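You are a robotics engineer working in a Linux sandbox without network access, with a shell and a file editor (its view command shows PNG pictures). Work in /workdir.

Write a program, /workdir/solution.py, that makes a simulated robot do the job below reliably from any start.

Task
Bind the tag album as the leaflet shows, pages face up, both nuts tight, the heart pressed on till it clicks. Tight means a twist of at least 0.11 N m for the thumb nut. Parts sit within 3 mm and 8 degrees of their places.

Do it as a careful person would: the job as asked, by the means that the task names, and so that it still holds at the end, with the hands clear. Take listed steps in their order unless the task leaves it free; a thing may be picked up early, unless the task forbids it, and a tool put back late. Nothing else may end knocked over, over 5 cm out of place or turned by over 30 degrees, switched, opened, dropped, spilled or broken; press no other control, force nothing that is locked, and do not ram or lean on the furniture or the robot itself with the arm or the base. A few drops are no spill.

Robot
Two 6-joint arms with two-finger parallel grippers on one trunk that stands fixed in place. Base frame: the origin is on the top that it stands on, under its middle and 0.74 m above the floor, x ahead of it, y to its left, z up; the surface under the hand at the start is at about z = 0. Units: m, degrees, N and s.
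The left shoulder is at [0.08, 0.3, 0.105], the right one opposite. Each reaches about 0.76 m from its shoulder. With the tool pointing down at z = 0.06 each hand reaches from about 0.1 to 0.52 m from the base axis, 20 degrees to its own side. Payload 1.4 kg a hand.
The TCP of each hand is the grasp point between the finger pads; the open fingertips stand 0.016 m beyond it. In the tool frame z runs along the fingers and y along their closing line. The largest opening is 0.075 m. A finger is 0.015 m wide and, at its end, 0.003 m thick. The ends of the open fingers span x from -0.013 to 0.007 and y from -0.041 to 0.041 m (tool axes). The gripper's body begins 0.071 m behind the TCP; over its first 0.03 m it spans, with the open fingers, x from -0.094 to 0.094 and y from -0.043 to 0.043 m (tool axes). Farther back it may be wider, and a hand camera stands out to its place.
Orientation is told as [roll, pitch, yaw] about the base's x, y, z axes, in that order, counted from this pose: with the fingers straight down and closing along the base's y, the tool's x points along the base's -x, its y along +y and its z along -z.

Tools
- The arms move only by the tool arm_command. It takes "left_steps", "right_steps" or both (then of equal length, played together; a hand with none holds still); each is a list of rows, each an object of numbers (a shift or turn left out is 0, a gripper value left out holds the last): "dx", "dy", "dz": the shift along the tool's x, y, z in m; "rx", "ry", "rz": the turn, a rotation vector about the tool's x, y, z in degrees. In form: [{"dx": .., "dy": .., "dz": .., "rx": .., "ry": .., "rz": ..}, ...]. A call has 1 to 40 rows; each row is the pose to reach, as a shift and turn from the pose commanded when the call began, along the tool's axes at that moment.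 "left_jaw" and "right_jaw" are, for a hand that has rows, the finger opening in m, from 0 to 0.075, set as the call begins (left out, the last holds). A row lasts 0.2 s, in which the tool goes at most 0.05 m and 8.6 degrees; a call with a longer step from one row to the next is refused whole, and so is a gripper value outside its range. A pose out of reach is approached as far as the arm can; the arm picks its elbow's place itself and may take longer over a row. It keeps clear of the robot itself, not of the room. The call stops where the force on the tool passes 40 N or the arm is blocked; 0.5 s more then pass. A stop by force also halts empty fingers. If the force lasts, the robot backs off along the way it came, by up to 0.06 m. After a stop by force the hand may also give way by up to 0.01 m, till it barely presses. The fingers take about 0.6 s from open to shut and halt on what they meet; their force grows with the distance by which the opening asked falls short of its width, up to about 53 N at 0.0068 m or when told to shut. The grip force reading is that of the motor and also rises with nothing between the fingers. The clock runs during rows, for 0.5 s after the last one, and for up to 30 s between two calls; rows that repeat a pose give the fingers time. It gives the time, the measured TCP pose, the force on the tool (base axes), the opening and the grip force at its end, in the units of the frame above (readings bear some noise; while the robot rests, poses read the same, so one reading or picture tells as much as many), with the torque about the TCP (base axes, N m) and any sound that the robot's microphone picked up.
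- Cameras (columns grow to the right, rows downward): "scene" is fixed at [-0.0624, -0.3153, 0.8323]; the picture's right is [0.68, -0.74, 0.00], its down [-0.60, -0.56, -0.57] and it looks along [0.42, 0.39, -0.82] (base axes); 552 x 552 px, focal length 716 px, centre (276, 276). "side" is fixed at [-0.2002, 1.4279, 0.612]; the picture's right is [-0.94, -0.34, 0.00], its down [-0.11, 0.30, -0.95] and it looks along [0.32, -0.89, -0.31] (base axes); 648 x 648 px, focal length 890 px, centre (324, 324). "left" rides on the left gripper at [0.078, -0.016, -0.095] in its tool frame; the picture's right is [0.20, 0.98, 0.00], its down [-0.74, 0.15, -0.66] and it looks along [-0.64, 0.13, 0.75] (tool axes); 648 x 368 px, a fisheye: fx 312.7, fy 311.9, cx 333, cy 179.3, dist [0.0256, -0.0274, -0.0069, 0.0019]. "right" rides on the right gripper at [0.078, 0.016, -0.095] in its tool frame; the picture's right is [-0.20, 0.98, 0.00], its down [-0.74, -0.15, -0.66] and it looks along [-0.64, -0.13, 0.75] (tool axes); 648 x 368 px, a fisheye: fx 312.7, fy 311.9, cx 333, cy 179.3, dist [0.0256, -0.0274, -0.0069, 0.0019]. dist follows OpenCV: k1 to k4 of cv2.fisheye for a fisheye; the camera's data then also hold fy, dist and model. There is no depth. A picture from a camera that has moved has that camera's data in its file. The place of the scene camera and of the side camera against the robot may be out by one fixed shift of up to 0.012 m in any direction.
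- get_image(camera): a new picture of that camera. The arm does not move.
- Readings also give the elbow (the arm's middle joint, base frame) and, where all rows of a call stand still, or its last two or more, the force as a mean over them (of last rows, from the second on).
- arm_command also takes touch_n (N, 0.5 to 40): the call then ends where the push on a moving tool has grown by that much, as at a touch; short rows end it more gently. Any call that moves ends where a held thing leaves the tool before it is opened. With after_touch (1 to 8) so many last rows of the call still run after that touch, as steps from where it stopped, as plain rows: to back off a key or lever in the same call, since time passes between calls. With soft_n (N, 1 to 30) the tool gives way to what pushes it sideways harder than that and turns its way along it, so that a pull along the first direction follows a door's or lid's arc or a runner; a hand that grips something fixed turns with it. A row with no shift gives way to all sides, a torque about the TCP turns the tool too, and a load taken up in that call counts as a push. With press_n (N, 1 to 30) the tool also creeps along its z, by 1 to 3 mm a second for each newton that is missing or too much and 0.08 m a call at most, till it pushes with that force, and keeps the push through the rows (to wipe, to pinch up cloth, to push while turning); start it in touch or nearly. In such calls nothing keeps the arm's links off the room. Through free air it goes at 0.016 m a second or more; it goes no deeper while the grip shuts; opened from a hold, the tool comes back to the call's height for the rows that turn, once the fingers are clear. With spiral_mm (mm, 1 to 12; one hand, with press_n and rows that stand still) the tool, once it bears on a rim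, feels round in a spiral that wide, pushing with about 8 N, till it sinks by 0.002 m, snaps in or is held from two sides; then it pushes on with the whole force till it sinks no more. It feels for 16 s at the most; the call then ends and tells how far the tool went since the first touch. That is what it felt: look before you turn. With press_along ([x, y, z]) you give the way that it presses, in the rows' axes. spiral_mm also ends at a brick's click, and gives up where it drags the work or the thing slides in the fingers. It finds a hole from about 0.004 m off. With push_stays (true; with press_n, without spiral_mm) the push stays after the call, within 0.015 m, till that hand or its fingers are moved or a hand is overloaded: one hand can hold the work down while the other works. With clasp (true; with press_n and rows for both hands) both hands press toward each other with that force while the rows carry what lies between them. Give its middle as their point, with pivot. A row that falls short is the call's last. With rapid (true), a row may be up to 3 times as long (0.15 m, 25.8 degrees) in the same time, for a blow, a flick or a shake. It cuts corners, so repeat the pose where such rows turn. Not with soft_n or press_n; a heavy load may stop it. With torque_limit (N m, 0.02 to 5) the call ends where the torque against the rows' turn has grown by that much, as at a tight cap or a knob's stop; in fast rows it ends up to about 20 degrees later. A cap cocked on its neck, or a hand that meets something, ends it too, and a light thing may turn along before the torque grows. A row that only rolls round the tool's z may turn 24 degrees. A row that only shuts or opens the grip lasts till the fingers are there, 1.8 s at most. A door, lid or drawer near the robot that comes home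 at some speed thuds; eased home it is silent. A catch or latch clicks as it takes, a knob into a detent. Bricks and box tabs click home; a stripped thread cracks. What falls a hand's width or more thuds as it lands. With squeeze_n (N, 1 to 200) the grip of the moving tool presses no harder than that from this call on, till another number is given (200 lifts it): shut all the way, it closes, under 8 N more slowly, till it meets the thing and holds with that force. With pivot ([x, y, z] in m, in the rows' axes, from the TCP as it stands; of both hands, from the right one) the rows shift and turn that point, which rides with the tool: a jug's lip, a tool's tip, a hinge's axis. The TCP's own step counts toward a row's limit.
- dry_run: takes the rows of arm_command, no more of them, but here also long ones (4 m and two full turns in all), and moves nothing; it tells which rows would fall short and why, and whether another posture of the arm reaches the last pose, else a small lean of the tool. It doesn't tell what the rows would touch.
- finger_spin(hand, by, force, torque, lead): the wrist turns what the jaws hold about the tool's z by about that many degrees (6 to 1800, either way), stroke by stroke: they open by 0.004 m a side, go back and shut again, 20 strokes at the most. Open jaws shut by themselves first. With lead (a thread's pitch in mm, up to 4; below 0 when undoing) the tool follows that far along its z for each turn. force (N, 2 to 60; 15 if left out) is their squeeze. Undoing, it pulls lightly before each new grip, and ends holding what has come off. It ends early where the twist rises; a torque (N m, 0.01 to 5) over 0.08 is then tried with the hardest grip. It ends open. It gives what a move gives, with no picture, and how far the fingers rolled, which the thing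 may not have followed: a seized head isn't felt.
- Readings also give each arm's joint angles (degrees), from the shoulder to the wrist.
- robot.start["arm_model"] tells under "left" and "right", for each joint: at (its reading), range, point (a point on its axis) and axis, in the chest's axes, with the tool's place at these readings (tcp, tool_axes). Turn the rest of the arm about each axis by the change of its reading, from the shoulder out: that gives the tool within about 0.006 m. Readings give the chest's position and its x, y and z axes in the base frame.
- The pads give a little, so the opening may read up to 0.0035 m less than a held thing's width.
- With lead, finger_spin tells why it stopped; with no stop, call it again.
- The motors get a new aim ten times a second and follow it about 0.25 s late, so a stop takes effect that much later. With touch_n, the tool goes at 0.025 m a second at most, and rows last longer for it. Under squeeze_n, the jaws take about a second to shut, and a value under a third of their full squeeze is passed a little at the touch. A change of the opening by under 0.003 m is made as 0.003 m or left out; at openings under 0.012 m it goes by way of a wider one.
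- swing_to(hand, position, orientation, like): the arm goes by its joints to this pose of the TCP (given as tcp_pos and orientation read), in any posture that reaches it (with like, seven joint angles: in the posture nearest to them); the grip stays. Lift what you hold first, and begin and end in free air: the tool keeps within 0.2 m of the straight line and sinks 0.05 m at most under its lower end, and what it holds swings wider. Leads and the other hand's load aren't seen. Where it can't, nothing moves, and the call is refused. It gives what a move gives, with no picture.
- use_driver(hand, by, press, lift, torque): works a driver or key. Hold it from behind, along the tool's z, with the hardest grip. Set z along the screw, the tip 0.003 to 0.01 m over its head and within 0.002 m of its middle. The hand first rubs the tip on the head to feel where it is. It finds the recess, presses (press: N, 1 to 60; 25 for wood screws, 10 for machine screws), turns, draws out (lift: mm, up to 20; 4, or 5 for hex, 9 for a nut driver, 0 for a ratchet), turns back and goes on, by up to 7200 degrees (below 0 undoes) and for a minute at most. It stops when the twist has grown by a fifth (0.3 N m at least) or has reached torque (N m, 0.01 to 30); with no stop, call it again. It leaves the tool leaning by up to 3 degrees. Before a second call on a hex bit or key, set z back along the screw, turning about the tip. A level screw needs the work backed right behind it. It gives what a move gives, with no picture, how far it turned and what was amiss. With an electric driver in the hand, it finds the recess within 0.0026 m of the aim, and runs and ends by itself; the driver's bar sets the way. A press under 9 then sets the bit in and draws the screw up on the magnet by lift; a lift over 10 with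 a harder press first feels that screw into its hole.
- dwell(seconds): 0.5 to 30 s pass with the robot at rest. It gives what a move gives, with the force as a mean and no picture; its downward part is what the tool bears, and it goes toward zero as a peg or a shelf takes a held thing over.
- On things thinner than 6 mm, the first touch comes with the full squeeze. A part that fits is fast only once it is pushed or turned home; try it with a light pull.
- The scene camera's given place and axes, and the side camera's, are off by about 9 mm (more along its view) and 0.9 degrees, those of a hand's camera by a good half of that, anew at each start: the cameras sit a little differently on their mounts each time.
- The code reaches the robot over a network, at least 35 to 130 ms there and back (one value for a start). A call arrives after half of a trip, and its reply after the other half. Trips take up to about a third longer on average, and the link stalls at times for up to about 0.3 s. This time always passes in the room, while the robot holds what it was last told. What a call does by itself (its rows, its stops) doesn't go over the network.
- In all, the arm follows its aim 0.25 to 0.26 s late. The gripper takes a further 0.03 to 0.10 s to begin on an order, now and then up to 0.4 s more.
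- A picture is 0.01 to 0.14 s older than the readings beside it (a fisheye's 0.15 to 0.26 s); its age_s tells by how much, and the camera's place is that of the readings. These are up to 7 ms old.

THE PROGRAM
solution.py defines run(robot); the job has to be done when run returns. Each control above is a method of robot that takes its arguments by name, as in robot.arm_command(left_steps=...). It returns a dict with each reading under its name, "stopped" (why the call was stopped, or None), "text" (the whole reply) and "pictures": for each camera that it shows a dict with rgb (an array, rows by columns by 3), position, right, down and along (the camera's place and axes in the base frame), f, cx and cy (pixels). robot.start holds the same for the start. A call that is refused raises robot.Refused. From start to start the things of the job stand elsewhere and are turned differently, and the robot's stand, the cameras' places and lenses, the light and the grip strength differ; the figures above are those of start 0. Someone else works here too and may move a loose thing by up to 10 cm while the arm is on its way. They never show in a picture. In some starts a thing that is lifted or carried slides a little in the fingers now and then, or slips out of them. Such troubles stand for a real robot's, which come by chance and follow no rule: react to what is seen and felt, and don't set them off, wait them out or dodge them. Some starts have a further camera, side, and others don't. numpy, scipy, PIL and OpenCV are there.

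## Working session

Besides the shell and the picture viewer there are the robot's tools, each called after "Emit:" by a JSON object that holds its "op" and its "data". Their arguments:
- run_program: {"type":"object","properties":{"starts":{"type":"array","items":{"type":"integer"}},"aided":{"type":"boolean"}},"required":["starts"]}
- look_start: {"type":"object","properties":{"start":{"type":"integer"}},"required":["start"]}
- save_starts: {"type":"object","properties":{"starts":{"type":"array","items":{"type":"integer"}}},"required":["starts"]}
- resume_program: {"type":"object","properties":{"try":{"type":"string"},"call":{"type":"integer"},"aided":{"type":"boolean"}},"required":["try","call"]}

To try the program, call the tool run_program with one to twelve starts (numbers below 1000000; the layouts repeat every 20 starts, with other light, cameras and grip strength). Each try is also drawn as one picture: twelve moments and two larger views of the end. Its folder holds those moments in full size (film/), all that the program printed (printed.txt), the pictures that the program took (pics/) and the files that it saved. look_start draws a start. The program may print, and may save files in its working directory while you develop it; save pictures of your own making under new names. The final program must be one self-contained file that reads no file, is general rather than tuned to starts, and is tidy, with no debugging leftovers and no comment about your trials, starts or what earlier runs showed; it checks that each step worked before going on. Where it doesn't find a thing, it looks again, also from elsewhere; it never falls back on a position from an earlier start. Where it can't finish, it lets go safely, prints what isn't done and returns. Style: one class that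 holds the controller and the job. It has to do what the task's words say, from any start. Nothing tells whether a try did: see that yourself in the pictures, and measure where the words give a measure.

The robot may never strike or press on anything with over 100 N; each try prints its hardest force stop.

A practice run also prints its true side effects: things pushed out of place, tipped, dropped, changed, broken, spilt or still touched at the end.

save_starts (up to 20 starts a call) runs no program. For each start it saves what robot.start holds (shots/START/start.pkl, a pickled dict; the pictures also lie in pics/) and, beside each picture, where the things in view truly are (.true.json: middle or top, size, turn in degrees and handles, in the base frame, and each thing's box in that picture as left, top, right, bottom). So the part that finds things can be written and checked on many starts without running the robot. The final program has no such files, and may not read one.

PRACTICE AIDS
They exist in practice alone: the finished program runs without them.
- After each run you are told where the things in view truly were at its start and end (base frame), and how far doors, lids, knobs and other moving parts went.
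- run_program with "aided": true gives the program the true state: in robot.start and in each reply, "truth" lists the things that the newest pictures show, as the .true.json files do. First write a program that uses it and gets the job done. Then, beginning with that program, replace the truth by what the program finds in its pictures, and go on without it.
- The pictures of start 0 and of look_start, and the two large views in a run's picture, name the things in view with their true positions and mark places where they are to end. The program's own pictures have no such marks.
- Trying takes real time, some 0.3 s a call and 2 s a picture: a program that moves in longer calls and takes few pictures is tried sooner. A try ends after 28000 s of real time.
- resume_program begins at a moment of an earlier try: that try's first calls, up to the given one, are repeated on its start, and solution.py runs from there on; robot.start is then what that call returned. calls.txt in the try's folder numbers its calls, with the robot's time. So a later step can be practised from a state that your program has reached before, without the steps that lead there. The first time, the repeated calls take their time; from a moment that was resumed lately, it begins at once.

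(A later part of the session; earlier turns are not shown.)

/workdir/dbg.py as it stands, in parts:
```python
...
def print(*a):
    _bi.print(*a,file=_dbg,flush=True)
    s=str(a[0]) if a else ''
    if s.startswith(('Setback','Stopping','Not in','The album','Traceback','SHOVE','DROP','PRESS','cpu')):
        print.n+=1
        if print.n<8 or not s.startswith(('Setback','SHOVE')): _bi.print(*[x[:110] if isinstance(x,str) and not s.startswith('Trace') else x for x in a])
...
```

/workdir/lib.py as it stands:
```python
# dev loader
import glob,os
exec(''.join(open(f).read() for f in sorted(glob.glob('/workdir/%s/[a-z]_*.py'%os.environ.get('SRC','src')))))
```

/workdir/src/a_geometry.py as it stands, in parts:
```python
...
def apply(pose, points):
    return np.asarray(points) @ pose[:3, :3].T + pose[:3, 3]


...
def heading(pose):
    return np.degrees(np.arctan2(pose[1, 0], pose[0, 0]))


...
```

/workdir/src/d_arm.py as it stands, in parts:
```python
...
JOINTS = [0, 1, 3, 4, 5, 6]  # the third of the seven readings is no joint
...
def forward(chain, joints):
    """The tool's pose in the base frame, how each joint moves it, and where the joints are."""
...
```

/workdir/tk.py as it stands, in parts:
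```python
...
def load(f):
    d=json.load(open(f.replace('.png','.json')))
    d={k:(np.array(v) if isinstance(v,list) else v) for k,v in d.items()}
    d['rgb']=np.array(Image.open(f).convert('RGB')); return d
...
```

```bash
cd /workdir; cat src/c_vision.py; cat w15.py; cat ex21.py; cat rs.py rs2.py; cat dbg.py; ls runs/057_start25 runs/057_start25/pics | head -30
```

```text
# -------------------------------------------------------------------- vision

HIDDEN = 1  # face number of what the robot covers in a picture
CAMERA_SIGMA = sigma(12, 12, 3, 3)
GAMMA = 2.

# Three ridges of a finger at eight depths: x, and y outward from the pad.
FINGER_DEPTHS = np.array([16, 14, 6, -4, -12, -30, -48, -58.])
FINGER_RIDGES = np.array([
    [[5.5, 5.8, 5.5, 5.3, 5.7, 5.5, 5.2, 4.3], [2.1, 2.8, 4.5, 6.3, 7.6, 15.4, 23.2, 25.7]],
    [[4.6, 3.8, 3.9, 4.1, 4.9, 6.7, 8, 9], [0, 0, 0, .2, .9, 2, 3.6, 4]],
    [[-1.4, -6.9, -14.1, -23.3, -31, -45.4, -52.4, -56], [0, 0, 0, .4, 1, 1.7, 1, 0]]])


def fingers(opening):
    """Points in the tool's frame, indexed by finger, ridge and depth."""
    return np.array([[np.c_[x, side * (opening / 2 + y), FINGER_DEPTHS] for x, y in FINGER_RIDGES]
                     for side in (-1, 1)])


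def make_view(picture):
    """A picture with its colours balanced, its lens, and its camera's pose as read (base frame)."""
    image = picture['rgb'].astype(np.float32)
    soft = cv2.GaussianBlur(image, (0, 0), 2)
    light = soft.mean(2)
    colourful = np.ptp(soft, axis=2) / (light + 1)
    bright = light >= np.median(light)
    neutral = bright & (colourful <= np.median(colourful[bright]))
    image *= (GREY / np.maximum(np.median(soft[neutral], 0), 1)).astype(np.float32)

    soft = cv2.GaussianBlur(image, (0, 0), 1.2)
    dark = ((soft.max(2) < 85) & (np.ptp(soft, axis=2) < np.minimum(28, 6 + .4 * soft.max(2)))).astype(np.uint8)
    dark = cv2.morphologyEx(dark, cv2.MORPH_CLOSE, np.ones((5, 5)))
    dark = cv2.morphologyEx(dark, cv2.MORPH_OPEN, np.ones((3, 3)))
    _, labels, stats, _ = cv2.connectedComponentsWithStats(dark)
    dark = (stats[labels, cv2.CC_STAT_AREA] > 1500) & (labels > 0)

    pose = np.eye(4)
    pose[:3, :3] = Rotation.from_matrix(np.c_[picture['right'], picture['down'], picture['along']]).as_matrix()
    pose[:3, 3] = np.array(picture['position']) * 1000
    return Record(image=cv2.GaussianBlur(image, (0, 0), .7), size=light.shape, dark=dark, pose=pose,
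                  focal=np.array([picture['f'], picture.get('fy', picture['f'])]),
                  centre=np.array([picture['cx'], picture['cy']]), fisheye=picture.get('dist'))


def overhead(x, y, length, width, step):
    """A view from far above on a patch of the board, with step mm to a pixel."""
    size = (int(width / step) | 1, int(length / step) | 1)
    return Record(size=size, hidden=np.zeros(size, bool), focal=np.full(2, 1e6 / step), fisheye=None,
                  centre=np.array(size[::-1]) // 2, pose=frame(x, y, 1e6, roll=180))


def bulge(view, angle):
    square = np.minimum(angle, 1.3) ** 2
    return 1 + square * np.polyval(view.fisheye[::-1], square)


def project(view, points):
    """Pixels of points given in the camera's frame."""
    if view.fisheye is None:
        scale = 1 / np.maximum(points[:, 2], 10)
    else:
        radius = np.hypot(points[:, 0], points[:, 1]) + 1e-9
        angle = np.arctan2(radius, points[:, 2])
        scale = angle * bulge(view, angle) / radius
    return view.centre + view.focal * points[:, :2] * scale[:, None]


def ground(view, pixels, height):
    """Where the rays of these pixels meet a level plane."""
    flat = (pixels - view.centre) / view.focal
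    depth = np.ones(len(flat))
    if view.fisheye is not None:
        angle = radius = norm(flat, axis=1) + 1e-9
        for _ in range(8):
            angle = radius / bulge(view, angle)
        depth = radius / np.tan(angle)
    rays = np.c_[flat, depth] @ view.pose[:3, :3].T
    return view.pose[:3, 3] + rays * ((height - view.pose[2, 3]) / rays[:, 2:])


def fill(canvas, pixels, value):
    corners = np.round(np.clip(pixels, -4000, 4000) * 16).astype(np.int32)
    cv2.fillPoly(canvas, [corners], int(value), cv2.LINE_8, 4)


def draw(view, things, traced=(), shift=np.eye(4)):
    """Draws the things, lowest first, as a map of numbered faces.

    The traced things are drawn shifted, and their edges are listed as rows:
    the place before the shift, the direction, the face and a weight.
    """
    faces = np.zeros(view.size, np.int32)
    colours, owners, heights, shiny, edges = [DESK, DARK], [None, None], [-11, 0], [True, False], [np.zeros((0, 8))]
    blocks = []
    for thing in things:
        trace = any(thing is other for other in traced)
        seen = inv(view.pose) @ (shift @ thing.pose if trace else thing.pose)
        eye = inv(seen)[:3, 3]
        level = thing.pose[2, 3] + max(0, (thing.shape[0].outline @ thing.pose[2, :2]).max() - 10)  # if it leans
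        for block in thing.shape:
            near, far, side = (block.high, block.low, 1) if eye[2] > 0 else (block.low, block.high, -1)
            blocks.append((level + side * near, thing, trace, seen, eye, block, near, far))
    for _, thing, trace, seen, eye, block, near, far in sorted(blocks, key=lambda entry: entry[0]):
        top, foot = lift(block.outline, near), lift(block.outline, far)

        def paint(pixels, colour):
            fill(faces, pixels, len(colours))
            colours.append(colour)
            owners.append(thing)
            shiny.append(block.shiny)
            heights.append(apply(thing.pose, [top, foot])[..., 2].max())
            return len(colours) - 1

        def lit(normal):
            upward = thing.pose[2, :3] @ normal / (norm(normal) + 1e-9)
            return block.colour * np.interp(upward, (-1, 0, 1), (.2, block.shade, 1))

        def note(start, end, face, weight):
            if trace:
                edges.append(np.c_[apply(thing.pose, (start + end) / 2), (end - start) @ thing.pose[:3, :3].T,
                                   np.full(len(start), face), np.ones(len(start)) * weight])

        top_pixels, foot_pixels = project(view, apply(seen, top)), project(view, apply(seen, foot))
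        after = np.roll(np.arange(len(top)), -1)
        facing = np.cross(eye - top, top[after] - top)[:, 2] > 0
        for first in np.flatnonzero(facing & ~np.roll(facing, 1)):
            run = (first + np.arange(np.argmin(np.roll(facing, -first)) + 1)) % len(top)
            x, y, _ = top[run[-1]] - top[run[0]]
            side = paint(np.vstack([top_pixels[run], foot_pixels[run[::-1]]]), lit([y, -x, 0]))
            note(foot[run[:-1]], foot[run[1:]], side, .3 * block.weight)
            note(foot[run[[0]]], top[run[[0]]], side, block.weight)
            note(foot[run[[-1]]], top[run[[-1]]], side, block.weight)
        note(top, top[after], paint(top_pixels, lit([0, 0, near - far])), block.weight * np.where(facing, .6, 1))
        for outline, colour in block.marks:
            mark = lift(outline, near)
            note(mark, np.roll(mark, -1, 0), paint(project(view, apply(seen, mark)), colour), 1)
    faces[view.hidden] = HIDDEN
    return Record(faces=faces, colours=np.array(colours, float), owners=owners,
                  heights=np.array(heights), shiny=np.array(shiny), edges=np.vstack(edges))


def pick(table, pixels, outside):
    column, row = np.round(pixels).astype(int).T
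    inside = (column >= 2) & (column < table.shape[1] - 2) & (row >= 2) & (row < table.shape[0] - 2)
    return np.where(inside, table[row * inside, column * inside], outside)


def normals(view, points, directions):
    """Unit normals, in the picture, of short edges in the camera's frame, and the edges' lengths."""
    span = project(view, points + directions / 2) - project(view, points - directions / 2)
    length = norm(span, axis=1) + 1e-9
    return span[:, ::-1] * [1, -1] / length[:, None], length


def seek_edges(image, pixels, normal, change, reach):
    """Seeks each expected change of colour along its normal. Gives the pixels and their certainty.

    Where gloss or shadow upsets the brightness, the change of tint alone may tell the edge.
    """
    steps = np.arange(-reach - 1, reach + 1.01, .5)
    profile = 0
    for aside in (-1.2, 0, 1.2):
        start = pixels + aside * normal[:, ::-1] * [-1, 1]
        where = (start[:, None] + steps[:, None] * normal[:, None]).astype(np.float32)
        profile += cv2.remap(image, where, None, cv2.INTER_CUBIC, borderMode=cv2.BORDER_REPLICATE) / 3
    if reach <= 3:  # blur spreads light, not grey values: bright things would seem too large
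        level = profile.mean(1, keepdims=True) + 10
        profile = level * (np.maximum(profile + 10, 0) / level) ** GAMMA / GAMMA
    steps, each, found = steps[2:-2], np.arange(len(pixels)), []
    tint = change - change.mean(1, keepdims=True)
    for sought, noise, trust in ((change, 4, 1), (.4 * tint, 1.2, .85 * (norm(tint, axis=1) > 50))):
        size = norm(sought, axis=1) + 1e-9
        slope = np.einsum('nsc,nc->ns', profile[:, 2:] - profile[:, :-2], sought / size[:, None])
        middle = slope[:, 1:-1]
        peaks = (middle >= slope[:, 2:]) & (middle > slope[:, :-2])
        score = peaks * np.minimum(middle, .3 * size[:, None]) * np.exp(-.75 * (steps / reach) ** 2)
        best = score.argmax(1)
        before, peak, after = (slope[each, best + k] for k in range(3))
        offset = steps[best] + np.clip(.25 * (before - after) / np.minimum(before - 2 * peak + after, -1e-6), -1, 1)
        clear = np.clip((peak / noise - 1) / 5, 0, 1) * np.clip(peak / (.15 * size), 0, 1)
        found.append((offset, trust * (score.max(1) > 0) * clear))
    offset, certainty = np.where(found[0][1] >= found[1][1], *found)
    return pixels + offset[:, None] * normal, certainty


def solve(view, seen, points, pixels, normal, weight, spread, scale, step, rounds=4):
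    """The step of the points' frame, seen from the camera, that brings them onto their edges."""
    for _ in range(rounds):
        moved = apply(twist(step), points)
        before = apply(seen, moved)
        shown = project(view, before)
        miss = ((shown - pixels) * normal).sum(1)
        pull = np.stack([((project(view, before + .01 * axis) - shown) * normal).sum(1) * 100
                         for axis in seen[:3, :3].T], 1)
        slope = np.c_[pull, np.cross(moved - step[:3], pull)]
        trust = weight ** 2 / (1 + (miss / scale) ** 2) / scale ** 2
        change = -np.linalg.solve(slope.T @ (slope * trust[:, None]) + np.diag(spread ** -2),
                                  slope.T @ (trust * miss) + step / spread ** 2)
        step = untwist(nudge(twist(step), change))
    return step, miss


def fit(view, things, traced, pivot, spread, reaches):
    """Shifts the traced things, as one, onto their edges in the picture.

    Gives the shift and, for each of them, how much of its edges agrees and how much is visible.
    """
    step = np.zeros(6)
    for reach in reaches:
        shift = pivot @ twist(step) @ inv(pivot)
        drawing = draw(view, things, traced, shift)
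        points, directions, face, weight = np.split(drawing.edges, [3, 6, 7], 1)
        seen = inv(view.pose) @ shift
        pixels = project(view, apply(seen, points))
        normal, length = normals(view, apply(seen, points), directions @ seen[:3, :3].T)
        far_a, a, b, far_b = (pick(drawing.faces, pixels + k * normal, HIDDEN) for k in (-2.8, -1.6, 1.6, 2.8))
        change = drawing.colours[b] - drawing.colours[a]
        weight = weight[:, 0] * np.sqrt(np.minimum(length / 4, 1)) * np.where((a == far_a) & (b == far_b), 1, .4)
        use = ((a == face[:, 0]) != (b == face[:, 0])) & (norm(change, axis=1) > 25) & (weight > 0)
        use &= (np.c_[far_a, a, b, far_b] != HIDDEN).all(1)
        if use.sum() < 6:
            return np.eye(4), np.zeros(len(traced)), np.zeros(len(traced))
        found, certainty = seek_edges(view.image, pixels[use], normal[use], change[use], reach)
        step, miss = solve(view, inv(view.pose) @ pivot, apply(inv(pivot), points[use]), found, normal[use],
                           weight[use] * certainty, spread, reach / 4, step)
    owned = np.array([[drawing.owners[int(number)] is thing for number in face[use, 0]] for thing in traced])
    agree = weight[use] * certainty * (abs(miss) < 1)
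    mirrored = drawing.shiny[a[use]] & drawing.shiny[b[use]]  # brass may match its own reflections or the desk
    return pivot @ twist(step) @ inv(pivot), owned @ agree, owned @ np.where(mirrored, agree, weight[use])


def hues(colours):
    return colours / (colours.sum(-1, keepdims=True) + 20)


def hue_misses(seen, meant, glare):
    """How far hues lie from those meant, with these paled more and more by glare."""
    return [norm(seen - meant - pale * (.32 - meant), axis=-1) for pale in np.linspace(0, glare, 4)]


def pixels_of(drawing, part):
    return np.array([owner is part for owner in drawing.owners])[drawing.faces]


def looks_like(view, others, part):
    """Whether the picture's colours, brightness and glare aside, are those of a part, not of what is behind it."""
    front, behind = draw(view, others + [part]), draw(view, others)
    mine = pixels_of(front, part)
    if not mine.any():
        return False
    seen = hues(view.image[mine])
    meant, rival = (hues(drawing.colours[drawing.faces[mine]]) for drawing in (front, behind))
    miss = np.median(hue_misses(seen, meant, part.glare), axis=1).min()
    return miss < min(.15, np.median(norm(seen - rival, axis=1)) + .02)


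def widened(mask, by):
    return cv2.dilate(mask.astype(np.uint8), np.ones((2 * by + 1,) * 2)) > 0


def stained(view, drawing, part, where, glare):
    """Which of these pixels can tell a part from the drawn things, and which of those have its colour."""
    meant, rivals = hues(part.shape[-1].colour), hues(drawing.colours)
    telling = where & ~widened(view.hidden | (norm(rivals - meant, axis=1) < .1)[drawing.faces], 2)
    seen, has = hues(view.image[telling]), np.zeros(view.size, bool)
    rival = norm(seen - rivals[drawing.faces[telling]], axis=1)
    has[telling] = np.min(hue_misses(seen, meant, glare), 0) < np.minimum(rival, .15)
    return telling, has


def stains(view, others, part, count=2):
    """The middle pixels of the largest patches on the kit that have a part's colour."""
    drawing = draw(view, others)
    _, has = stained(view, drawing, part, drawing.faces > HIDDEN, part.glare / 2)
    _, _, stats, middles = cv2.connectedComponentsWithStats(
        cv2.morphologyEx(has.astype(np.uint8), cv2.MORPH_OPEN, np.ones((5, 5))))
    return middles[1:][np.argsort(-stats[1:, cv2.CC_STAT_AREA])[:count]]


def mismatch(view, others, part):
    """By what share of its area a part's outline differs from the patch of its colour."""
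    mine, behind = pixels_of(draw(view, others + [part]), part), draw(view, others)
    telling, inside = stained(view, behind, part, mine, part.glare)
    _, outside = stained(view, behind, part, widened(mine, 10) & ~widened(mine, 1), part.glare / 2)
    return (telling.sum() - inside.sum() + outside.sum() + 1) / (telling.sum() + 10)


def lacks_holes(view, things, part):
    """Whether the picture is not dark where a part's holes should show."""
    drawing, light = draw(view, things), view.image.mean(2)
    mine, eye = pixels_of(drawing, part), apply(inv(part.pose), view.pose[:3, 3])
< truncated lines 294-339 >
...     scores = cv2.matchTemplate(image[y - half:y + half + 2 * reach + 1, x - half:x + half + 2 * reach + 1],
                                   expected[y - half:y + half + 1, x - half:x + half + 1], cv2.TM_CCOEFF_NORMED)
        _, score, _, (u, v) = cv2.minMaxLoc(scores)
        if score > .55:
            pairs.append((x, y, x + u - reach, y + v - reach))
    if len(pairs) < 4:
        return np.eye(4)
    drawn, found = np.split(np.array(pairs, float), 2, 1)
    points = apply(inv(view.pose), ground(view, drawn, SEAT + 2))

    def match(chosen, weight, scale, step):
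        twice = np.repeat(chosen, 2)
        return solve(view, np.eye(4), points[twice], found[twice], np.tile(np.eye(2), (len(chosen), 1)),
                     np.full(len(twice), weight), CAMERA_SIGMA, scale, step)[0]

    def support(step):
        return (1 / (16 + norm(project(view, apply(twist(step), points)) - found, axis=1) ** 2)).sum()

    random = np.random.default_rng(0)
    guesses = [match(random.choice(len(points), 3, replace=False), 30., 60, np.zeros(6)) for _ in range(30)]
    return view.pose @ twist(match(np.arange(len(points)), 1., 2.5, max(guesses, key=support))) @ inv(view.pose)


def grain(image):
    """The directions of a picture's edges, whichever side is the brighter, and nearly regardless of contrast."""
    soft = cv2.GaussianBlur(image.astype(np.float32), (0, 0), .6)
    across, down = (cv2.Scharr(soft, -1, *order) / 32 for order in ((1, 0), (0, 1)))
    field = np.dstack([(across ** 2 - down ** 2).sum(2), 2 * (across * down).sum(2)])
    return field / ((across ** 2 + down ** 2).sum(2, keepdims=True) + 50)


def flatten(view, area, height):
    """The pixels of a picture that show an overhead area at this height."""
    grid = np.indices(area.size)[::-1].reshape(2, -1).T
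    return project(view, apply(inv(view.pose), ground(area, grid, height)))


def spot(view, shape, rest, headings, others, area, by_edges=False, count=4):
    """The likeliest poses of a shape that lies, like rest, anywhere in an overhead area.

    It is sought by its colours where the other things leave the picture free, or by edges that are none of theirs.
    """
    pixels = flatten(view, area, rest[2, 3] + shape[-1].high - 2)
    faces = draw(view, others).faces.astype(np.uint16)
    covered = cv2.dilate(faces, np.ones((5, 5))) != cv2.erode(faces, np.ones((5, 5))) if by_edges else faces > 0
    free = ~pick(widened(covered | view.hidden, 1), pixels, True).reshape(area.size)
    if not free.any():
        return []
    image = cv2.remap(view.image, pixels.astype(np.float32).reshape(*area.size, 2), None, cv2.INTER_LINEAR)
    if by_edges:
        image = cv2.GaussianBlur(grain(image) * free[..., None], (0, 0), 1)
    else:
        image[~free] = np.median(image[free], 0)
        image = contrasts(image, 1)
        image += np.random.default_rng(0).normal(0, 6, image.shape).astype(np.float32)  # blank places match nothing
    best, turned = np.full(area.size, -1, np.float32), np.zeros(area.size)
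    for yaw in headings:
        pose = frame(yaw=yaw) @ rest
        extent = 2 * abs(apply(pose, corners(shape))).max(0) + 14
        drawing = draw(overhead(0, 0, *extent[:2], 1e6 / area.focal[0]), [Record(shape=shape, pose=pose)])
        drawing.colours[0] = GREY
        pattern = drawing.colours[drawing.faces]
        pattern = cv2.GaussianBlur(grain(pattern), (0, 0), 1) if by_edges else contrasts(pattern, 1)
        margin = [(side // 2, side // 2) for side in pattern.shape]
        padded = np.pad(image, margin[:2] + [(0, 0)], mode='constant' if by_edges else 'edge')
        if by_edges:
            score = 2 * cv2.matchTemplate(padded, pattern, cv2.TM_CCORR) / (pattern ** 2).sum()
        else:
            score = cv2.matchTemplate(padded, pattern, cv2.TM_CCOEFF_NORMED)
        turned[score > best] = yaw
        best = np.maximum(best, score)
    poses = []
    while len(poses) < count and best.max() > .3:
        _, _, _, (u, v) = cv2.minMaxLoc(best)
        cv2.circle(best, (u, v), 8, -1, -1)
        poses.append(frame(*ground(area, np.array([[u, v]]), 0)[0, :2], 0, turned[v, u]) @ rest)
    return poses


def draw_fingers(view, ridges):
    """A map of what the fingers cover, from their ridges in the camera's frame."""
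    shadow = np.zeros(view.size, np.uint8)
    for finger, k in product(ridges, range(len(FINGER_DEPTHS) - 1)):
        hull = cv2.convexHull(project(view, finger[:, k:k + 2].reshape(-1, 3)).astype(np.float32))
        fill(shadow, hull[:, 0], 1)
    return shadow


def hide_hand(view, mount, opening):
    """Marks as hidden the fingers, and whatever is dark below their roots or at the rim of the lens."""
    ridges = apply(inv(mount), fingers(opening))
    row, column = np.indices(view.size)
    body = row > project(view, ridges[:, 0, -2])[:, 1].min()
    rim = np.hypot(column - view.centre[0], row - view.centre[1]) > view.focal[0]
    view.hidden = widened(draw_fingers(view, ridges) | (view.dark & (body | rim)), 3)


def fit_fingers(view, mount, opening):
    """The camera's true pose on the tool, from the fingers' outline, and the share that agrees."""
    ridges = apply(inv(mount), fingers(opening))
    shares = np.linspace(.1, .9, 5)[:, None, None, None, None]
    along = np.diff(ridges, axis=2)
    tips = np.roll(ridges[:, :, :1], 1, 1) - ridges[:, :, :1]
    points = np.vstack([(ridges[:, :, :-1] + shares * along).reshape(-1, 3),
                        (ridges[:, :, :1] + shares[1::2] * tips).reshape(-1, 3)])
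    directions = np.vstack([along.reshape(-1, 3)] * 5 + [tips.reshape(-1, 3)] * 2) / 5
    outline = cv2.GaussianBlur(np.where(view.dark, 40, 170).astype(np.float32), (0, 0), 1.5)
    step, share = np.zeros(6), 0.
    for reach in (28, 20, 12, 6, 4, 2.5, 2):
        seen = twist(step)
        shadow = draw_fingers(view, apply(seen, ridges))
        pixels = project(view, apply(seen, points))
        normal, length = normals(view, apply(seen, points), directions @ seen[:3, :3].T)
        a, b = (pick(shadow, pixels + k * normal, 0) for k in (-1.3, 1.3))
        normal[b > a] *= -1
        use = (a != b) & (pixels[:, 1] < .8 * view.size[0])
        image = np.dstack([outline] * 3) if reach > 6 else view.image
        found, certainty = seek_edges(image, pixels[use], normal[use], np.full((use.sum(), 3), 130.), reach)
        step, miss = solve(view, np.eye(4), points[use], found, normal[use],
                           certainty * np.sqrt(np.minimum(length[use] / 16, .25)),
                           sigma(3, 7, .35, .35), reach / 4, step)
        share = np.mean(certainty * (abs(miss) < 1))
    return mount @ inv(twist(step)), share

from devlib import *
import sys
eu=lambda g:Rotation.from_matrix((g@DOWN)[:3,:3]).as_euler('ZYX',degrees=True).round()
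def at(run,n):
    b=binder(); S=pickle.load(open(f'runs/{run}/state.pkl','rb')); b.arms=S['arms']; b.origin=S['origin']; b.keeps_clear=lambda *a:True
    e=[e for e in entries(run) if e['n']<=n][-1]
    for t,p in zip(b.things,e['poses']): t.pose=p
    return b
if __name__=='__main__':
    b=at('051_start66',560); h=b.heart; H=b.terrain(h)
    print(b.origin[:3,3],heading(b.origin))
    for i,g in enumerate(h.spare):
        fr=[len(free_grips(h,h.pose,[g],o,H)) for o in (44,37)]
        lw=[]
        for a in b.arms:
            try: lw.append(round(min(leeway(a.chain,raised(b.as_read(a,h.pose@g),u)) for u in (0,25)),1))
            except Setback: lw.append(None)
        print(eu(g),eu(h.pose@g),fr,lw)
VERBOSE=False
def main(b):
    restore2(b); k=[a.held for a in b.arms if a.held][0]; i=[k is t for t in b.nuts].index(True); p=b.nuts[i]; p.setbacks=1; p.pose=None
    for a in b.arms: a.parked=a.held is None; a.held=None
    try: b.persist(b.fasten,p,POSTS[i])
    finally: b.withdraw(); _bi.print(open('debug.txt').read()[:2500])
def restore(b):
    S=_pk.loads(STATE)
    b.origin=S['origin']
    for t,u in zip(b.things,S['things']): t.pose=u.pose
    for a,u in zip(b.arms,S['arms']): a.mount,a.sightings,a.errors=u.mount,u.sightings,u.errors
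def tr(b,name='nut'):
    T=b.robot.truth or []
    return [(t['name'][:9],t['centre'],t['yaw'],t['tilt']) for t in T if name in t['name'] and t['centre'][2]>.025]
def restore2(b):
    restore(b); L=_pk.loads(LOOKS)
    for a in b.arms:
        a.sightings=[]; read,joints=a.read,a.joints
        for e in L:
            if e['arm']==a.name and e['ok']: a.read,a.joints=e['read'],e['joints']; b.learn(a,e['tool'])
        a.read,a.joints=read,joints
        if L[-1]['arm']==a.name and L[-1]['held'] is not None: a.held=b.things[L[-1]['held']]; a.grip=L[-1]['grip']; a.source=a.held.stands[0]

# ======== development only
import pickle as _pk, time as _tm, traceback as _tb
np.set_printoptions(precision=2,suppress=True,linewidth=200)
def overlay(rgb,view,things,s=2):
    im=cv2.resize(rgb,None,fx=s,fy=s,interpolation=cv2.INTER_CUBIC)
    d=draw(view,things,things); P=d.edges[:,:3]; seen=inv(view.pose); px=project(view,apply(seen,P)); n,l=normals(view,apply(seen,P),d.edges[:,3:6]@seen[:3,:3].T)
    a,b=pick(d.faces,px-1.6*n,1),pick(d.faces,px+1.6*n,1); ok=((a==d.edges[:,6])!=(b==d.edges[:,6]))&(a!=1)&(b!=1)
    for u,v in (px[ok]+.5)*s-.5: cv2.circle(im,(int(u*16),int(v*16)),12,(0,255,0),-1,cv2.LINE_AA,4)
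    return im
LOG=[]
import builtins as _bi
_dbg=open('debug.txt','w')
def print(*a):
    _bi.print(*a,file=_dbg,flush=True)
    s=str(a[0]) if a else ''
    if s.startswith(('Setback','Stopping','Not in','The album','Traceback','SHOVE','DROP','PRESS','cpu')):
        print.n+=1
        if print.n<8 or not s.startswith(('Setback','SHOVE')): _bi.print(*[x[:110] if isinstance(x,str) and not s.startswith('Trace') else x for x in a])
print.n=0
CALLS=[]
class Spy:
    def __init__(s,r): s.r=r; s.start=r.start; s.Refused=r.Refused; s.n=0; s.pic=None; s.truth=None; s.k=-1; s.t=0
    def __getattr__(s,k):
        f=getattr(s.r,k)
        def g(**kw):
            s.n+=1; o=f(**kw); s.t=o.get('t',s.t); s.last=o; CALLS.append((s.n,k,kw,{a:b for a,b in o.items() if a not in('pictures',)}))
            if k=='get_image': s.k+=1; s.truth=o.get('truth'); s.pic=list(o['pictures'].values())[0]
            elif k!='dry_run' and (o.get('stopped') or k!='arm_command' or 'sound' in o['text'].lower() or 'heard' in o['text'].lower()):
                print('   [%d %s]'%(s.n,k),o.get('stopped'),'|',' / '.join(l for l in o['text'].split('\n') if not l.startswith(('left_','right_','chest','t:')))[:400])
            return o
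        return g
_Setback=Setback
class Setback(_Setback):
    def __init__(s,m): super().__init__(m+' [%d]'%len(CALLS))
class Dev(AlbumBinder):
    def look(self,arm,unsure=None):
        pred=self.tool(arm); ok=False
        try:
            v=super().look(arm,unsure); ok=True; return v
        finally:
            now=self.tool(arm); e=gap(pred,now)
            LOG.append(dict(n=self.robot.n,k=self.robot.k,arm=arm.name,ok=ok,tool=now,pred=pred,mount=arm.mount,read=arm.read,joints=arm.joints,opening=arm.opening,origin=self.origin,
                poses=[t.pose for t in self.things],held=None if not arm.held else [t is arm.held for t in self.things].index(True),grip=arm.grip))
            if VERBOSE: print('  look',self.robot.n,arm.name,ok,'tcp',now[:3,3],'err',e[:3],np.degrees(e[3:]))
    def refit(self,view,part,spread,reaches=(10,6,3,2,2),*a,**k):
        if not VERBOSE:
            r=super().refit(view,part,spread,reaches,*a,**k)
            if r and LOG and LOG[-1]['k']==self.robot.k: LOG[-1]['poses']=[t.pose for t in self.things]
            return r
        shift,(agree,),(visible,)=fit(view,self.known(),[part],part.pose,spread,reaches); share=agree/max(visible,1e-9); before=part.pose
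        r=super().refit(view,part,spread,reaches,*a,**k)
        if VERBOSE and (r or len(reaches)!=5): print('    refit %s share %.2f vis %.0f'%(getattr(part,'name','posts'),share,visible),(shift@before)[:3,3],Rotation.from_matrix((shift@before)[:3,:3]).as_euler('ZYX',degrees=True),self.versus(part) if r else '')
        if LOG and LOG[-1]['k']==self.robot.k: LOG[-1]['poses']=[t.pose for t in self.things]
        return r
    def take(self,part,way,*a):
        if way is None: return super().take(part,way,*a)
        arm,grip=way.arm,way.grip; eu=lambda g:Rotation.from_matrix((g@DOWN)[:3,:3]).as_euler('ZYX',degrees=True).round()
        print('TAKE',self.robot.n,part.name,arm.name,way.opening,grip[:3,3].round(1),eu(grip),a)
        super().take(part,way,*a)
        d=untwist(inv(grip)@arm.grip)
        if norm(d[:3])>2 or norm(d[3:])>.05: print('  held: opening %.1f grip'%arm.opening,arm.grip[:3,3].round(1),eu(arm.grip))
    def stroke(self,arm,nut,seat,headings,*a):
        z=nut.pose[2,3]; r=super().stroke(arm,nut,seat,headings,*a)
        if r: print('  stroke',self.robot.n,arm.name,len(headings),'z %.1f free %.2f'%(z,np.median(arm.free_twists)),np.array(r))
        return r
    def press(self,part,*a):
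        print('PRESS',self.robot.n,part.name,misfit(part,a[0])); super().press(part,*a); print('  after',misfit(part,a[0]))
    def lay_by(self,arm,stand):
        print('LAYBY',self.robot.n,arm.held.name,stand[:3,3],heading(stand)); super().lay_by(arm,stand)
    def persist(self,step,part,*d):
        print('== %s call %d t %.0f'%(part.name,self.robot.n,self.robot.t)); super().persist(step,part,*d)
    def search(self,view,part,*a):
        r=super().search(view,part,*a); print('  search',self.robot.n,part.name,(part.pose[:3,3],round(heading(part.pose)),round(tilt(plan_of(part))),'rest',[r is rest_of(part) for r in part.rests].index(True)) if r else None)
        if LOG: LOG[-1]['poses']=[t.pose for t in self.things]
        return r
    def shove(self,part,*a):
        print('SHOVE',self.robot.n,part.name); super().shove(part,*a); print('  after',self.robot.n)
    def thread(self,arm,goal):
        n=self.robot.n; super().thread(arm,goal); d=(self.robot.n-n+2)//4
        if d>1: print('  dips',d)
    def versus(self,part):
        T=self.robot.truth
        if not T or not hasattr(part,'name'): return ''
        B=[t for t in self.robot.start['truth'] if 'board' in t['name']]
        if not B: return ''
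        mid={'spine strip':2,'front cover':4.5,'thumb nut':6,'heart':2}.get(part.name,3.25)
        c=apply(part.pose,[0,0,mid])+np.r_[np.array(B[0]['centre'][:2])*1000,11]
        d=min((c-np.array(t['centre'])*1000 for t in T),key=norm)
        return 'vs %s'%d if norm(d)<8 else ''
VERBOSE=True
def run(robot):
    b=Dev(Spy(robot))
    try: main(b)
    except Exception: print(_tb.format_exc())
    finally: _pk.dump(LOG,open('log.pkl','wb')); _pk.dump(CALLS,open('calls.pkl','wb')); _pk.dump({k:v for k,v in b.__dict__.items() if k!='robot'},open('state.pkl','wb')); print('cpu',_tm.process_time(),'t',b.robot.t)
runs/057_start25:
calls.pkl
calls.txt
debug.txt
film
film.png
log.pkl
pics
printed.txt
solution.py
state.pkl

runs/057_start25/pics:
746_scene.json
746_scene.png
747_side.json
747_side.png
```

View /workdir/runs/057_start25/pics/747_side.png

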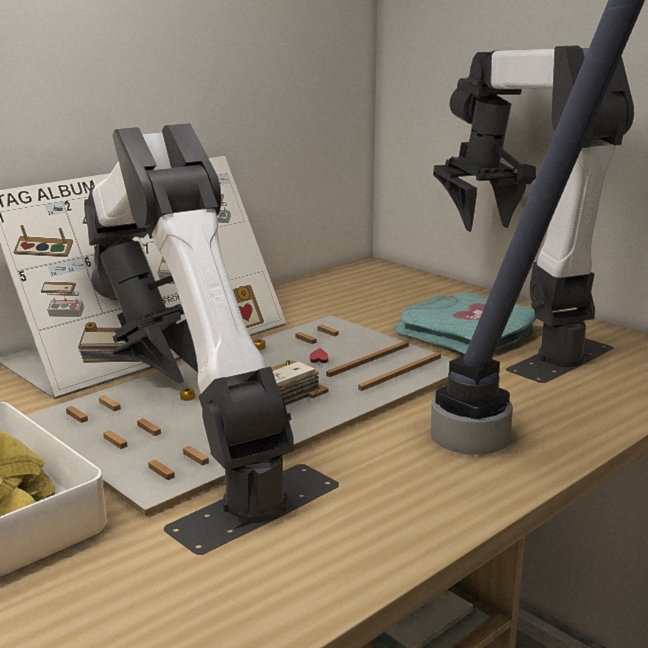

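View /workdir/runs/057_start25/pics/746_scene.png

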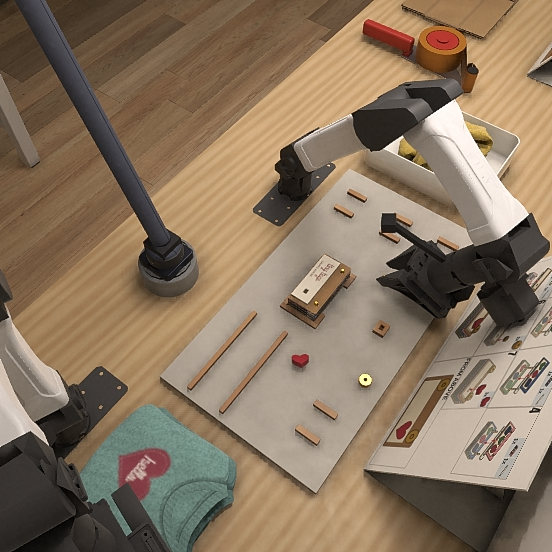

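```bash
cd /workdir; cat devlib.py | head -40; python - <<'P'
import json,glob
for s in range(20):
    f=glob.glob(f'shots/{s}/pics/*scene.true.json') or glob.glob(f'shots/{s}/*scene.true.json')
    T=json.load(open(f[0])); T=T if isinstance(T,list) else T.get('things',T)
    B=[t for t in T if 'board' in t['name']]; L=[t for t in T if 'leaflet' in t['name']]
    print(s,[ (t['centre'],t.get('yaw')) for t in B],[{k:v for k,v in t.items() if k not in('name','box')} for t in L])
P
```

```text
from lib import *
import pickle,json,glob
from PIL import Image
from tk import load
np.set_printoptions(precision=2,suppress=True,linewidth=200)
exec(open('/workdir/dbg.py').read().split('LOG=[]')[0])
class FakeRobot:
    def __init__(s): s.start=pickle.load(open('/workdir/shots/0/start.pkl','rb'))
def binder(): return AlbumBinder(FakeRobot())
def entries(run):
    L=pickle.load(open(f'/workdir/runs/{run}/log.pkl','rb')); 
    for i,e in enumerate(L): e.setdefault('k',i+1)
    return L
def picfile(run,e):
    return sorted([f for f in glob.glob(f"/workdir/runs/{run}/pics/*.png") if '/000_' not in f],key=lambda f:int(f.split('/')[-1].split('_')[0]))[e['k']]
def getview(run,e):
    p=load(picfile(run,e)); v=make_view(p); v.rgb=p['rgb']; v.pose=e['tool']@e['mount']; hide_hand(v,e['mount'],e['opening']); return v
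def things(e):
    b=binder()
    for t,p in zip(b.things,e['poses']): t.pose=p
    return b
def crop(v,X,r=40,out=300,im=None,s=1):
    u,w=np.round(project(v,apply(inv(v.pose),np.array([X],float)))[0]).astype(int)
    im=v.rgb if im is None else im
    P=np.pad(im,((400*s,400*s),(400*s,400*s),(0,0))); u=np.clip(u,-300,900); w=np.clip(w,-300,700)
    return cv2.resize(P[(w-r+400)*s:(w+r+400)*s,(u-r+400)*s:(u+r+400)*s],(out,out),interpolation=cv2.INTER_CUBIC)
def sheet(ims,cols,f='/workdir/v/a.png'):
    ims=list(ims); ims+=[np.zeros_like(ims[0])]*(-len(ims)%cols)
    Image.fromarray(np.vstack([np.hstack(ims[i:i+cols]) for i in range(0,len(ims),cols)])).save(f)
0 [([0.372, 0.07, 0.01], -90.0)] []
1 [([0.322, 0.12, 0.01], -90.0)] [{'centre': [0.595, 0.162, 0.133], 'size': [0.42, 0.193, 0.265], 'yaw': -90.0, 'tilt': 0, 'foot_top_z': [0.0, 0.265]}]
2 [([0.272, 0.17, 0.01], -90.0)] [{'centre': [0.545, 0.135, 0.133], 'size': [0.42, 0.193, 0.265], 'yaw': -88.0, 'tilt': 0, 'foot_top_z': [0.0, 0.265]}]
3 [([0.322, 0.07, 0.01], -90.0)] []
4 [([0.272, 0.12, 0.01], -90.0)] [{'centre': [0.549, 0.112, 0.133], 'size': [0.42, 0.193, 0.265], 'yaw': -89.0, 'tilt': 0, 'foot_top_z': [0.0, 0.265]}]
5 [([0.272, 0.12, 0.01], -90.0)] [{'centre': [0.542, 0.12, 0.133], 'size': [0.42, 0.193, 0.265], 'yaw': -90.0, 'tilt': 0, 'foot_top_z': [0.0, 0.265]}]
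6 [([0.372, -0.03, 0.01], -90.0)] []
7 [([0.372, 0.02, 0.01], -90.0)] []
8 [([0.322, 0.02, 0.01], -90.0)] []
9 [([0.272, 0.12, 0.01], -90.0)] [{'centre': [0.539, 0.113, 0.133], 'size': [0.42, 0.193, 0.265], 'yaw': -90.0, 'tilt': 0, 'foot_top_z': [0.0, 0.265]}]
10 [([0.322, 0.02, 0.01], -90.0)] []
11 [([0.372, 0.12, 0.01], -90.0)] []
12 [([0.272, 0.12, 0.01], -90.0)] [{'centre': [0.536, 0.104, 0.133], 'size': [0.42, 0.193, 0.265], 'yaw': -90.0, 'tilt': 0, 'foot_top_z': [0.0, 0.265]}]
13 [([0.322, 0.07, 0.01], -90.0)] []
14 [([0.372, 0.12, 0.01], -90.0)] []
15 [([0.322, -0.03, 0.01], -90.0)] []
16 [([0.322, 0.07, 0.01], -90.0)] []
17 [] [{'centre': [0.543, 0.033, 0.133], 'size': [0.42, 0.193, 0.265], 'yaw': -91.0, 'tilt': 0, 'foot_top_z': [0.0, 0.265]}]
18 [([0.322, 0.02, 0.01], -90.0)] []
19 [([0.322, 0.17, 0.01], -90.0)] [{'centre': [0.593, 0.098, 0.133], 'size': [0.42, 0.193, 0.265], 'yaw': -89.0, 'tilt': 0, 'foot_top_z': [0.0, 0.265]}]
```

```bash
cd /workdir; ls shots/5 shots/5/pics; cat runs/057_start25/pics/746_scene.json; cat runs/057_start25/pics/747_side.json; python - <<'P'
from devlib import *
S=pickle.load(open('runs/057_start25/state.pkl','rb')); a=S['arms'][0]; O=S['origin']
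print(O[:3,3],heading(O)); print(a.chain.points, a.chain.axes)
C=pickle.load(open('runs/057_start25/calls.pkl','rb'))
for n,k,kw,o in C[-3:]: print(n,k,o.get('left_joint angles'),o.get('left_tcp_pos'),o.get('left_force'))
j=np.radians(C[-1][3]['left_joint angles'])[JOINTS]
p,J,pts=forward(a.chain,j); print(p); print(pts); print(J[3:].T); print(apply(inv(p),pts))
P
```

```text
shots/5:
pics
start.pkl

shots/5/pics:
000_left.json
000_left.png
000_left.true.json
000_right.json
000_right.png
000_right.true.json
000_scene.json
000_scene.png
000_scene.true.json
000_side.json
000_side.png
000_side.true.json
{"position": [0.4997, -0.3439, 0.8582], "right": [0.7992, 0.6011, 0.0], "down": [0.501, -0.6661, -0.5526], "along": [-0.3321, 0.4416, -0.8335], "f": 578.2, "cx": 276.0, "cy": 276.0, "age_s": 0.094}{"position": [-0.6065, 0.8255, 0.5352], "right": [-0.6825, -0.7308, 0.0], "down": [-0.2468, 0.2305, -0.9413], "along": [0.6879, -0.6425, -0.3377], "f": 890.2, "cx": 324.0, "cy": 324.0, "age_s": 0.046}Traceback (most recent call last):
  File "<stdin>", line 3, in <module>
TypeError: 'NoneType' object is not subscriptable
```

```bash
cd /workdir; python - <<'P'
from devlib import *
S=pickle.load(open('runs/056_start25/state.pkl','rb')); a=S['arms'][0]; O=S['origin']
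print(O[:3,3],heading(O)); print(a.chain.points, a.chain.axes)
C=pickle.load(open('runs/057_start25/calls.pkl','rb'))
for n,k,kw,o in C[-3:]: print(n,k,o.get('left_joint angles'),o.get('left_tcp_pos'),o.get('left_force'))
j=np.radians(C[-1][3]['left_joint angles'])[JOINTS]
p,J,pts=forward(a.chain,j); print(p); print(pts); print(J[3:].T); print(apply(inv(p),pts))
print('board frame'); print(apply(inv(O),pts))
# triangulate leaflet corners
def ray(c,u,v):
    d=np.array(c['along'])+np.array(c['right'])*(u-c['cx'])/c['f']+np.array(c['down'])*(v-c['cy'])/c['f']; return np.array(c['position'])*1000,d/norm(d)
sc=json.load(open('runs/057_start25/pics/746_scene.json')); sd=json.load(open('runs/057_start25/pics/747_side.json'))
def tri(a,b):
    (p,d),(q,e)=ray(sc,*a),ray(sd,*b); t=np.linalg.lstsq(np.c_[d,-e],q-p,rcond=None)[0]; return (p+d*t[0]+q+e*t[1])/2,norm(p+d*t[0]-q-e*t[1])
print('foot right',tri((364,470),(284,322))); print('top right',tri((527,490),(226,157)))
def pr(c,X):
    d=X-np.array(c['position'])*1000; z=d@c['along']; return c['cx']+c['f']*(d@c['right'])/z,c['cy']+c['f']*(d@c['down'])/z
im=[np.array(Image.open(f).convert('RGB')) for f in('runs/057_start25/pics/746_scene.png','runs/057_start25/pics/747_side.png')]
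out=[]
for c,i in zip((sc,sd),im):
    i=cv2.resize(i,None,fx=2,fy=2,interpolation=cv2.INTER_CUBIC)
    for X in list(pts[2:])+[p[:3,3]]: cv2.circle(i,tuple(int(2*v) for v in pr(c,X)),4,(255,0,0),-1)
    for s in (-25,-50,-75,-100): cv2.circle(i,tuple(int(2*v) for v in pr(c,pts[4]+s*J[3:,4])),3,(0,255,0),-1)
    for s in (25,50,75,100): cv2.circle(i,tuple(int(2*v) for v in pr(c,pts[4]+s*J[3:,4])),3,(0,255,255),-1)
    out.append(i)
Image.fromarray(np.hstack([out[0][300:900,600:1104],out[1][220:820,0:600]])).save('v/a.png')
P
```

```text
[272.11 114.58  11.  ] 4.79966560403449
[[ 60.1 299.8  63.9]
 [ 80.1 299.6 104.8]
 [195.  298.8 342.5]
 [447.3 296.9 342.6]
 [485.2 296.7 267.8]
 [445.  296.9 233.3]] [[ 0.    0.   -1.  ]
 [ 0.01  1.    0.  ]
 [ 0.01  1.    0.  ]
 [ 0.01  1.    0.  ]
 [ 1.   -0.01 -0.02]
 [ 0.02  0.    1.  ]]
1 get_image None None None
2 get_image None None NoneTraceback (most recent call last):
  File "<stdin>", line 6, in <module>
KeyError: 'left_joint angles'
```

View /workdir/v/a.png

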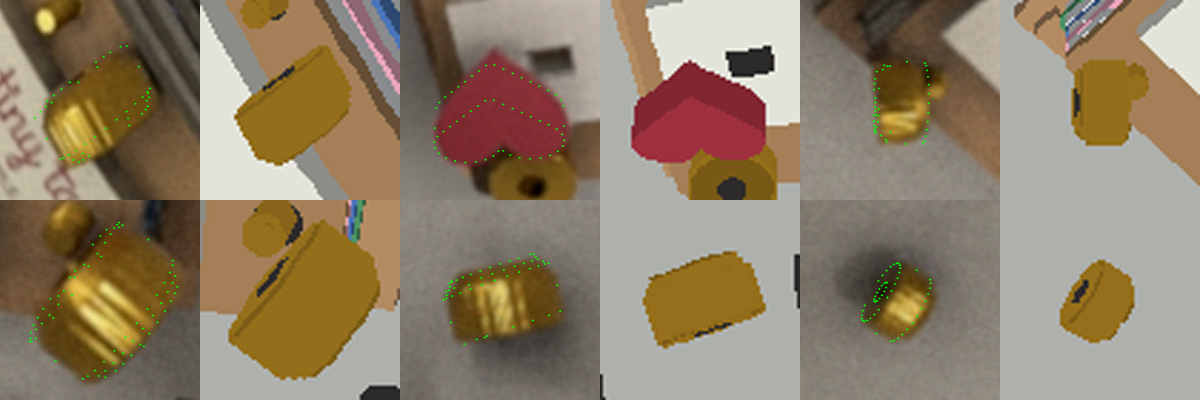

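```bash
cd /workdir; cat > z1.py <<'P'
from devlib import *
S=pickle.load(open('runs/056_start25/state.pkl','rb')); a=S['arms'][0]; O=S['origin']
j=np.radians([12.9,36.2,88.3,80.7,82.1,20.1])
p,J,pts=forward(a.chain,j); print(p); print(pts); print(J[3:].T); print(apply(inv(p),pts))
print('board frame'); print(apply(inv(O),pts))
def ray(c,u,v):
    d=np.array(c['along'])+np.array(c['right'])*(u-c['cx'])/c['f']+np.array(c['down'])*(v-c['cy'])/c['f']; return np.array(c['position'])*1000,d/norm(d)
sc=json.load(open('runs/057_start25/pics/746_scene.json')); sd=json.load(open('runs/057_start25/pics/747_side.json'))
def tri(a,b):
    (p,d),(q,e)=ray(sc,*a),ray(sd,*b); t=np.linalg.lstsq(np.c_[d,-e],q-p,rcond=None)[0]; return (p+d*t[0]+q+e*t[1])/2,norm(p+d*t[0]-q-e*t[1])
print('foot right',tri((364,470),(284,322))); print('top right',tri((527,490),(226,157)))
def pr(c,X):
    d=X-np.array(c['position'])*1000; z=d@c['along']; return c['cx']+c['f']*(d@c['right'])/z,c['cy']+c['f']*(d@c['down'])/z
im=[np.array(Image.open(f).convert('RGB')) for f in('runs/057_start25/pics/746_scene.png','runs/057_start25/pics/747_side.png')]
out=[]
for c,i in zip((sc,sd),im):
    i=cv2.resize(i,None,fx=2,fy=2,interpolation=cv2.INTER_CUBIC)
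    for X in list(pts[2:])+[p[:3,3]]: cv2.circle(i,tuple(int(2*v) for v in pr(c,X)),4,(255,0,0),-1)
    for s in (-25,-50,-75,-100): cv2.circle(i,tuple(int(2*v) for v in pr(c,pts[4]+s*J[3:,4])),3,(0,255,0),-1)
    for s in (25,50,75,100): cv2.circle(i,tuple(int(2*v) for v in pr(c,pts[4]+s*J[3:,4])),3,(0,255,255),-1)
    out.append(i)
Image.fromarray(np.hstack([out[0][300:900,600:1104],out[1][220:820,0:600]])).save('v/a.png')
P
python z1.py
```

```text
[[ -0.88  -0.15  -0.44 318.45]
 [ -0.15   0.99  -0.04 201.82]
 [  0.44   0.03  -0.9   32.05]
 [  0.     0.     0.     1.  ]]
[[ 60.1  299.8   63.9 ]
 [ 79.58 295.28 104.8 ]
 [231.55 260.52 317.88]
 [461.54 207.8  228.54]
 [465.64 206.94 144.79]
 [415.21 213.51 129.94]]
[[ 0.    0.   -1.  ]
 [ 0.22  0.97  0.  ]
 [ 0.22  0.97 -0.  ]
 [ 0.22  0.97 -0.  ]
 [ 0.88 -0.2  -0.43]
 [ 0.44  0.04  0.9 ]]
[[ 228.28  136.3    81.69]
 [ 229.81  130.14   36.6 ]
 [ 194.78   79.41 -220.12]
 [ -40.49   -9.63 -239.55]
 [ -81.05  -13.56 -166.27]
 [ -43.99    0.01 -130.94]]
board frame
[[-195.77  202.31   52.9 ]
 [-176.73  196.18   93.8 ]
 [ -28.21  148.83  306.88]
 [ 196.57   77.04  217.54]
 [ 200.58   75.84  133.79]
 [ 150.88   86.61  118.94]]
foot right (array([467.67, -90.33,  32.21]), np.float64(6.8266102019307935))
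top right (array([612.14, -90.73, 290.33]), np.float64(8.519963427591591))
```

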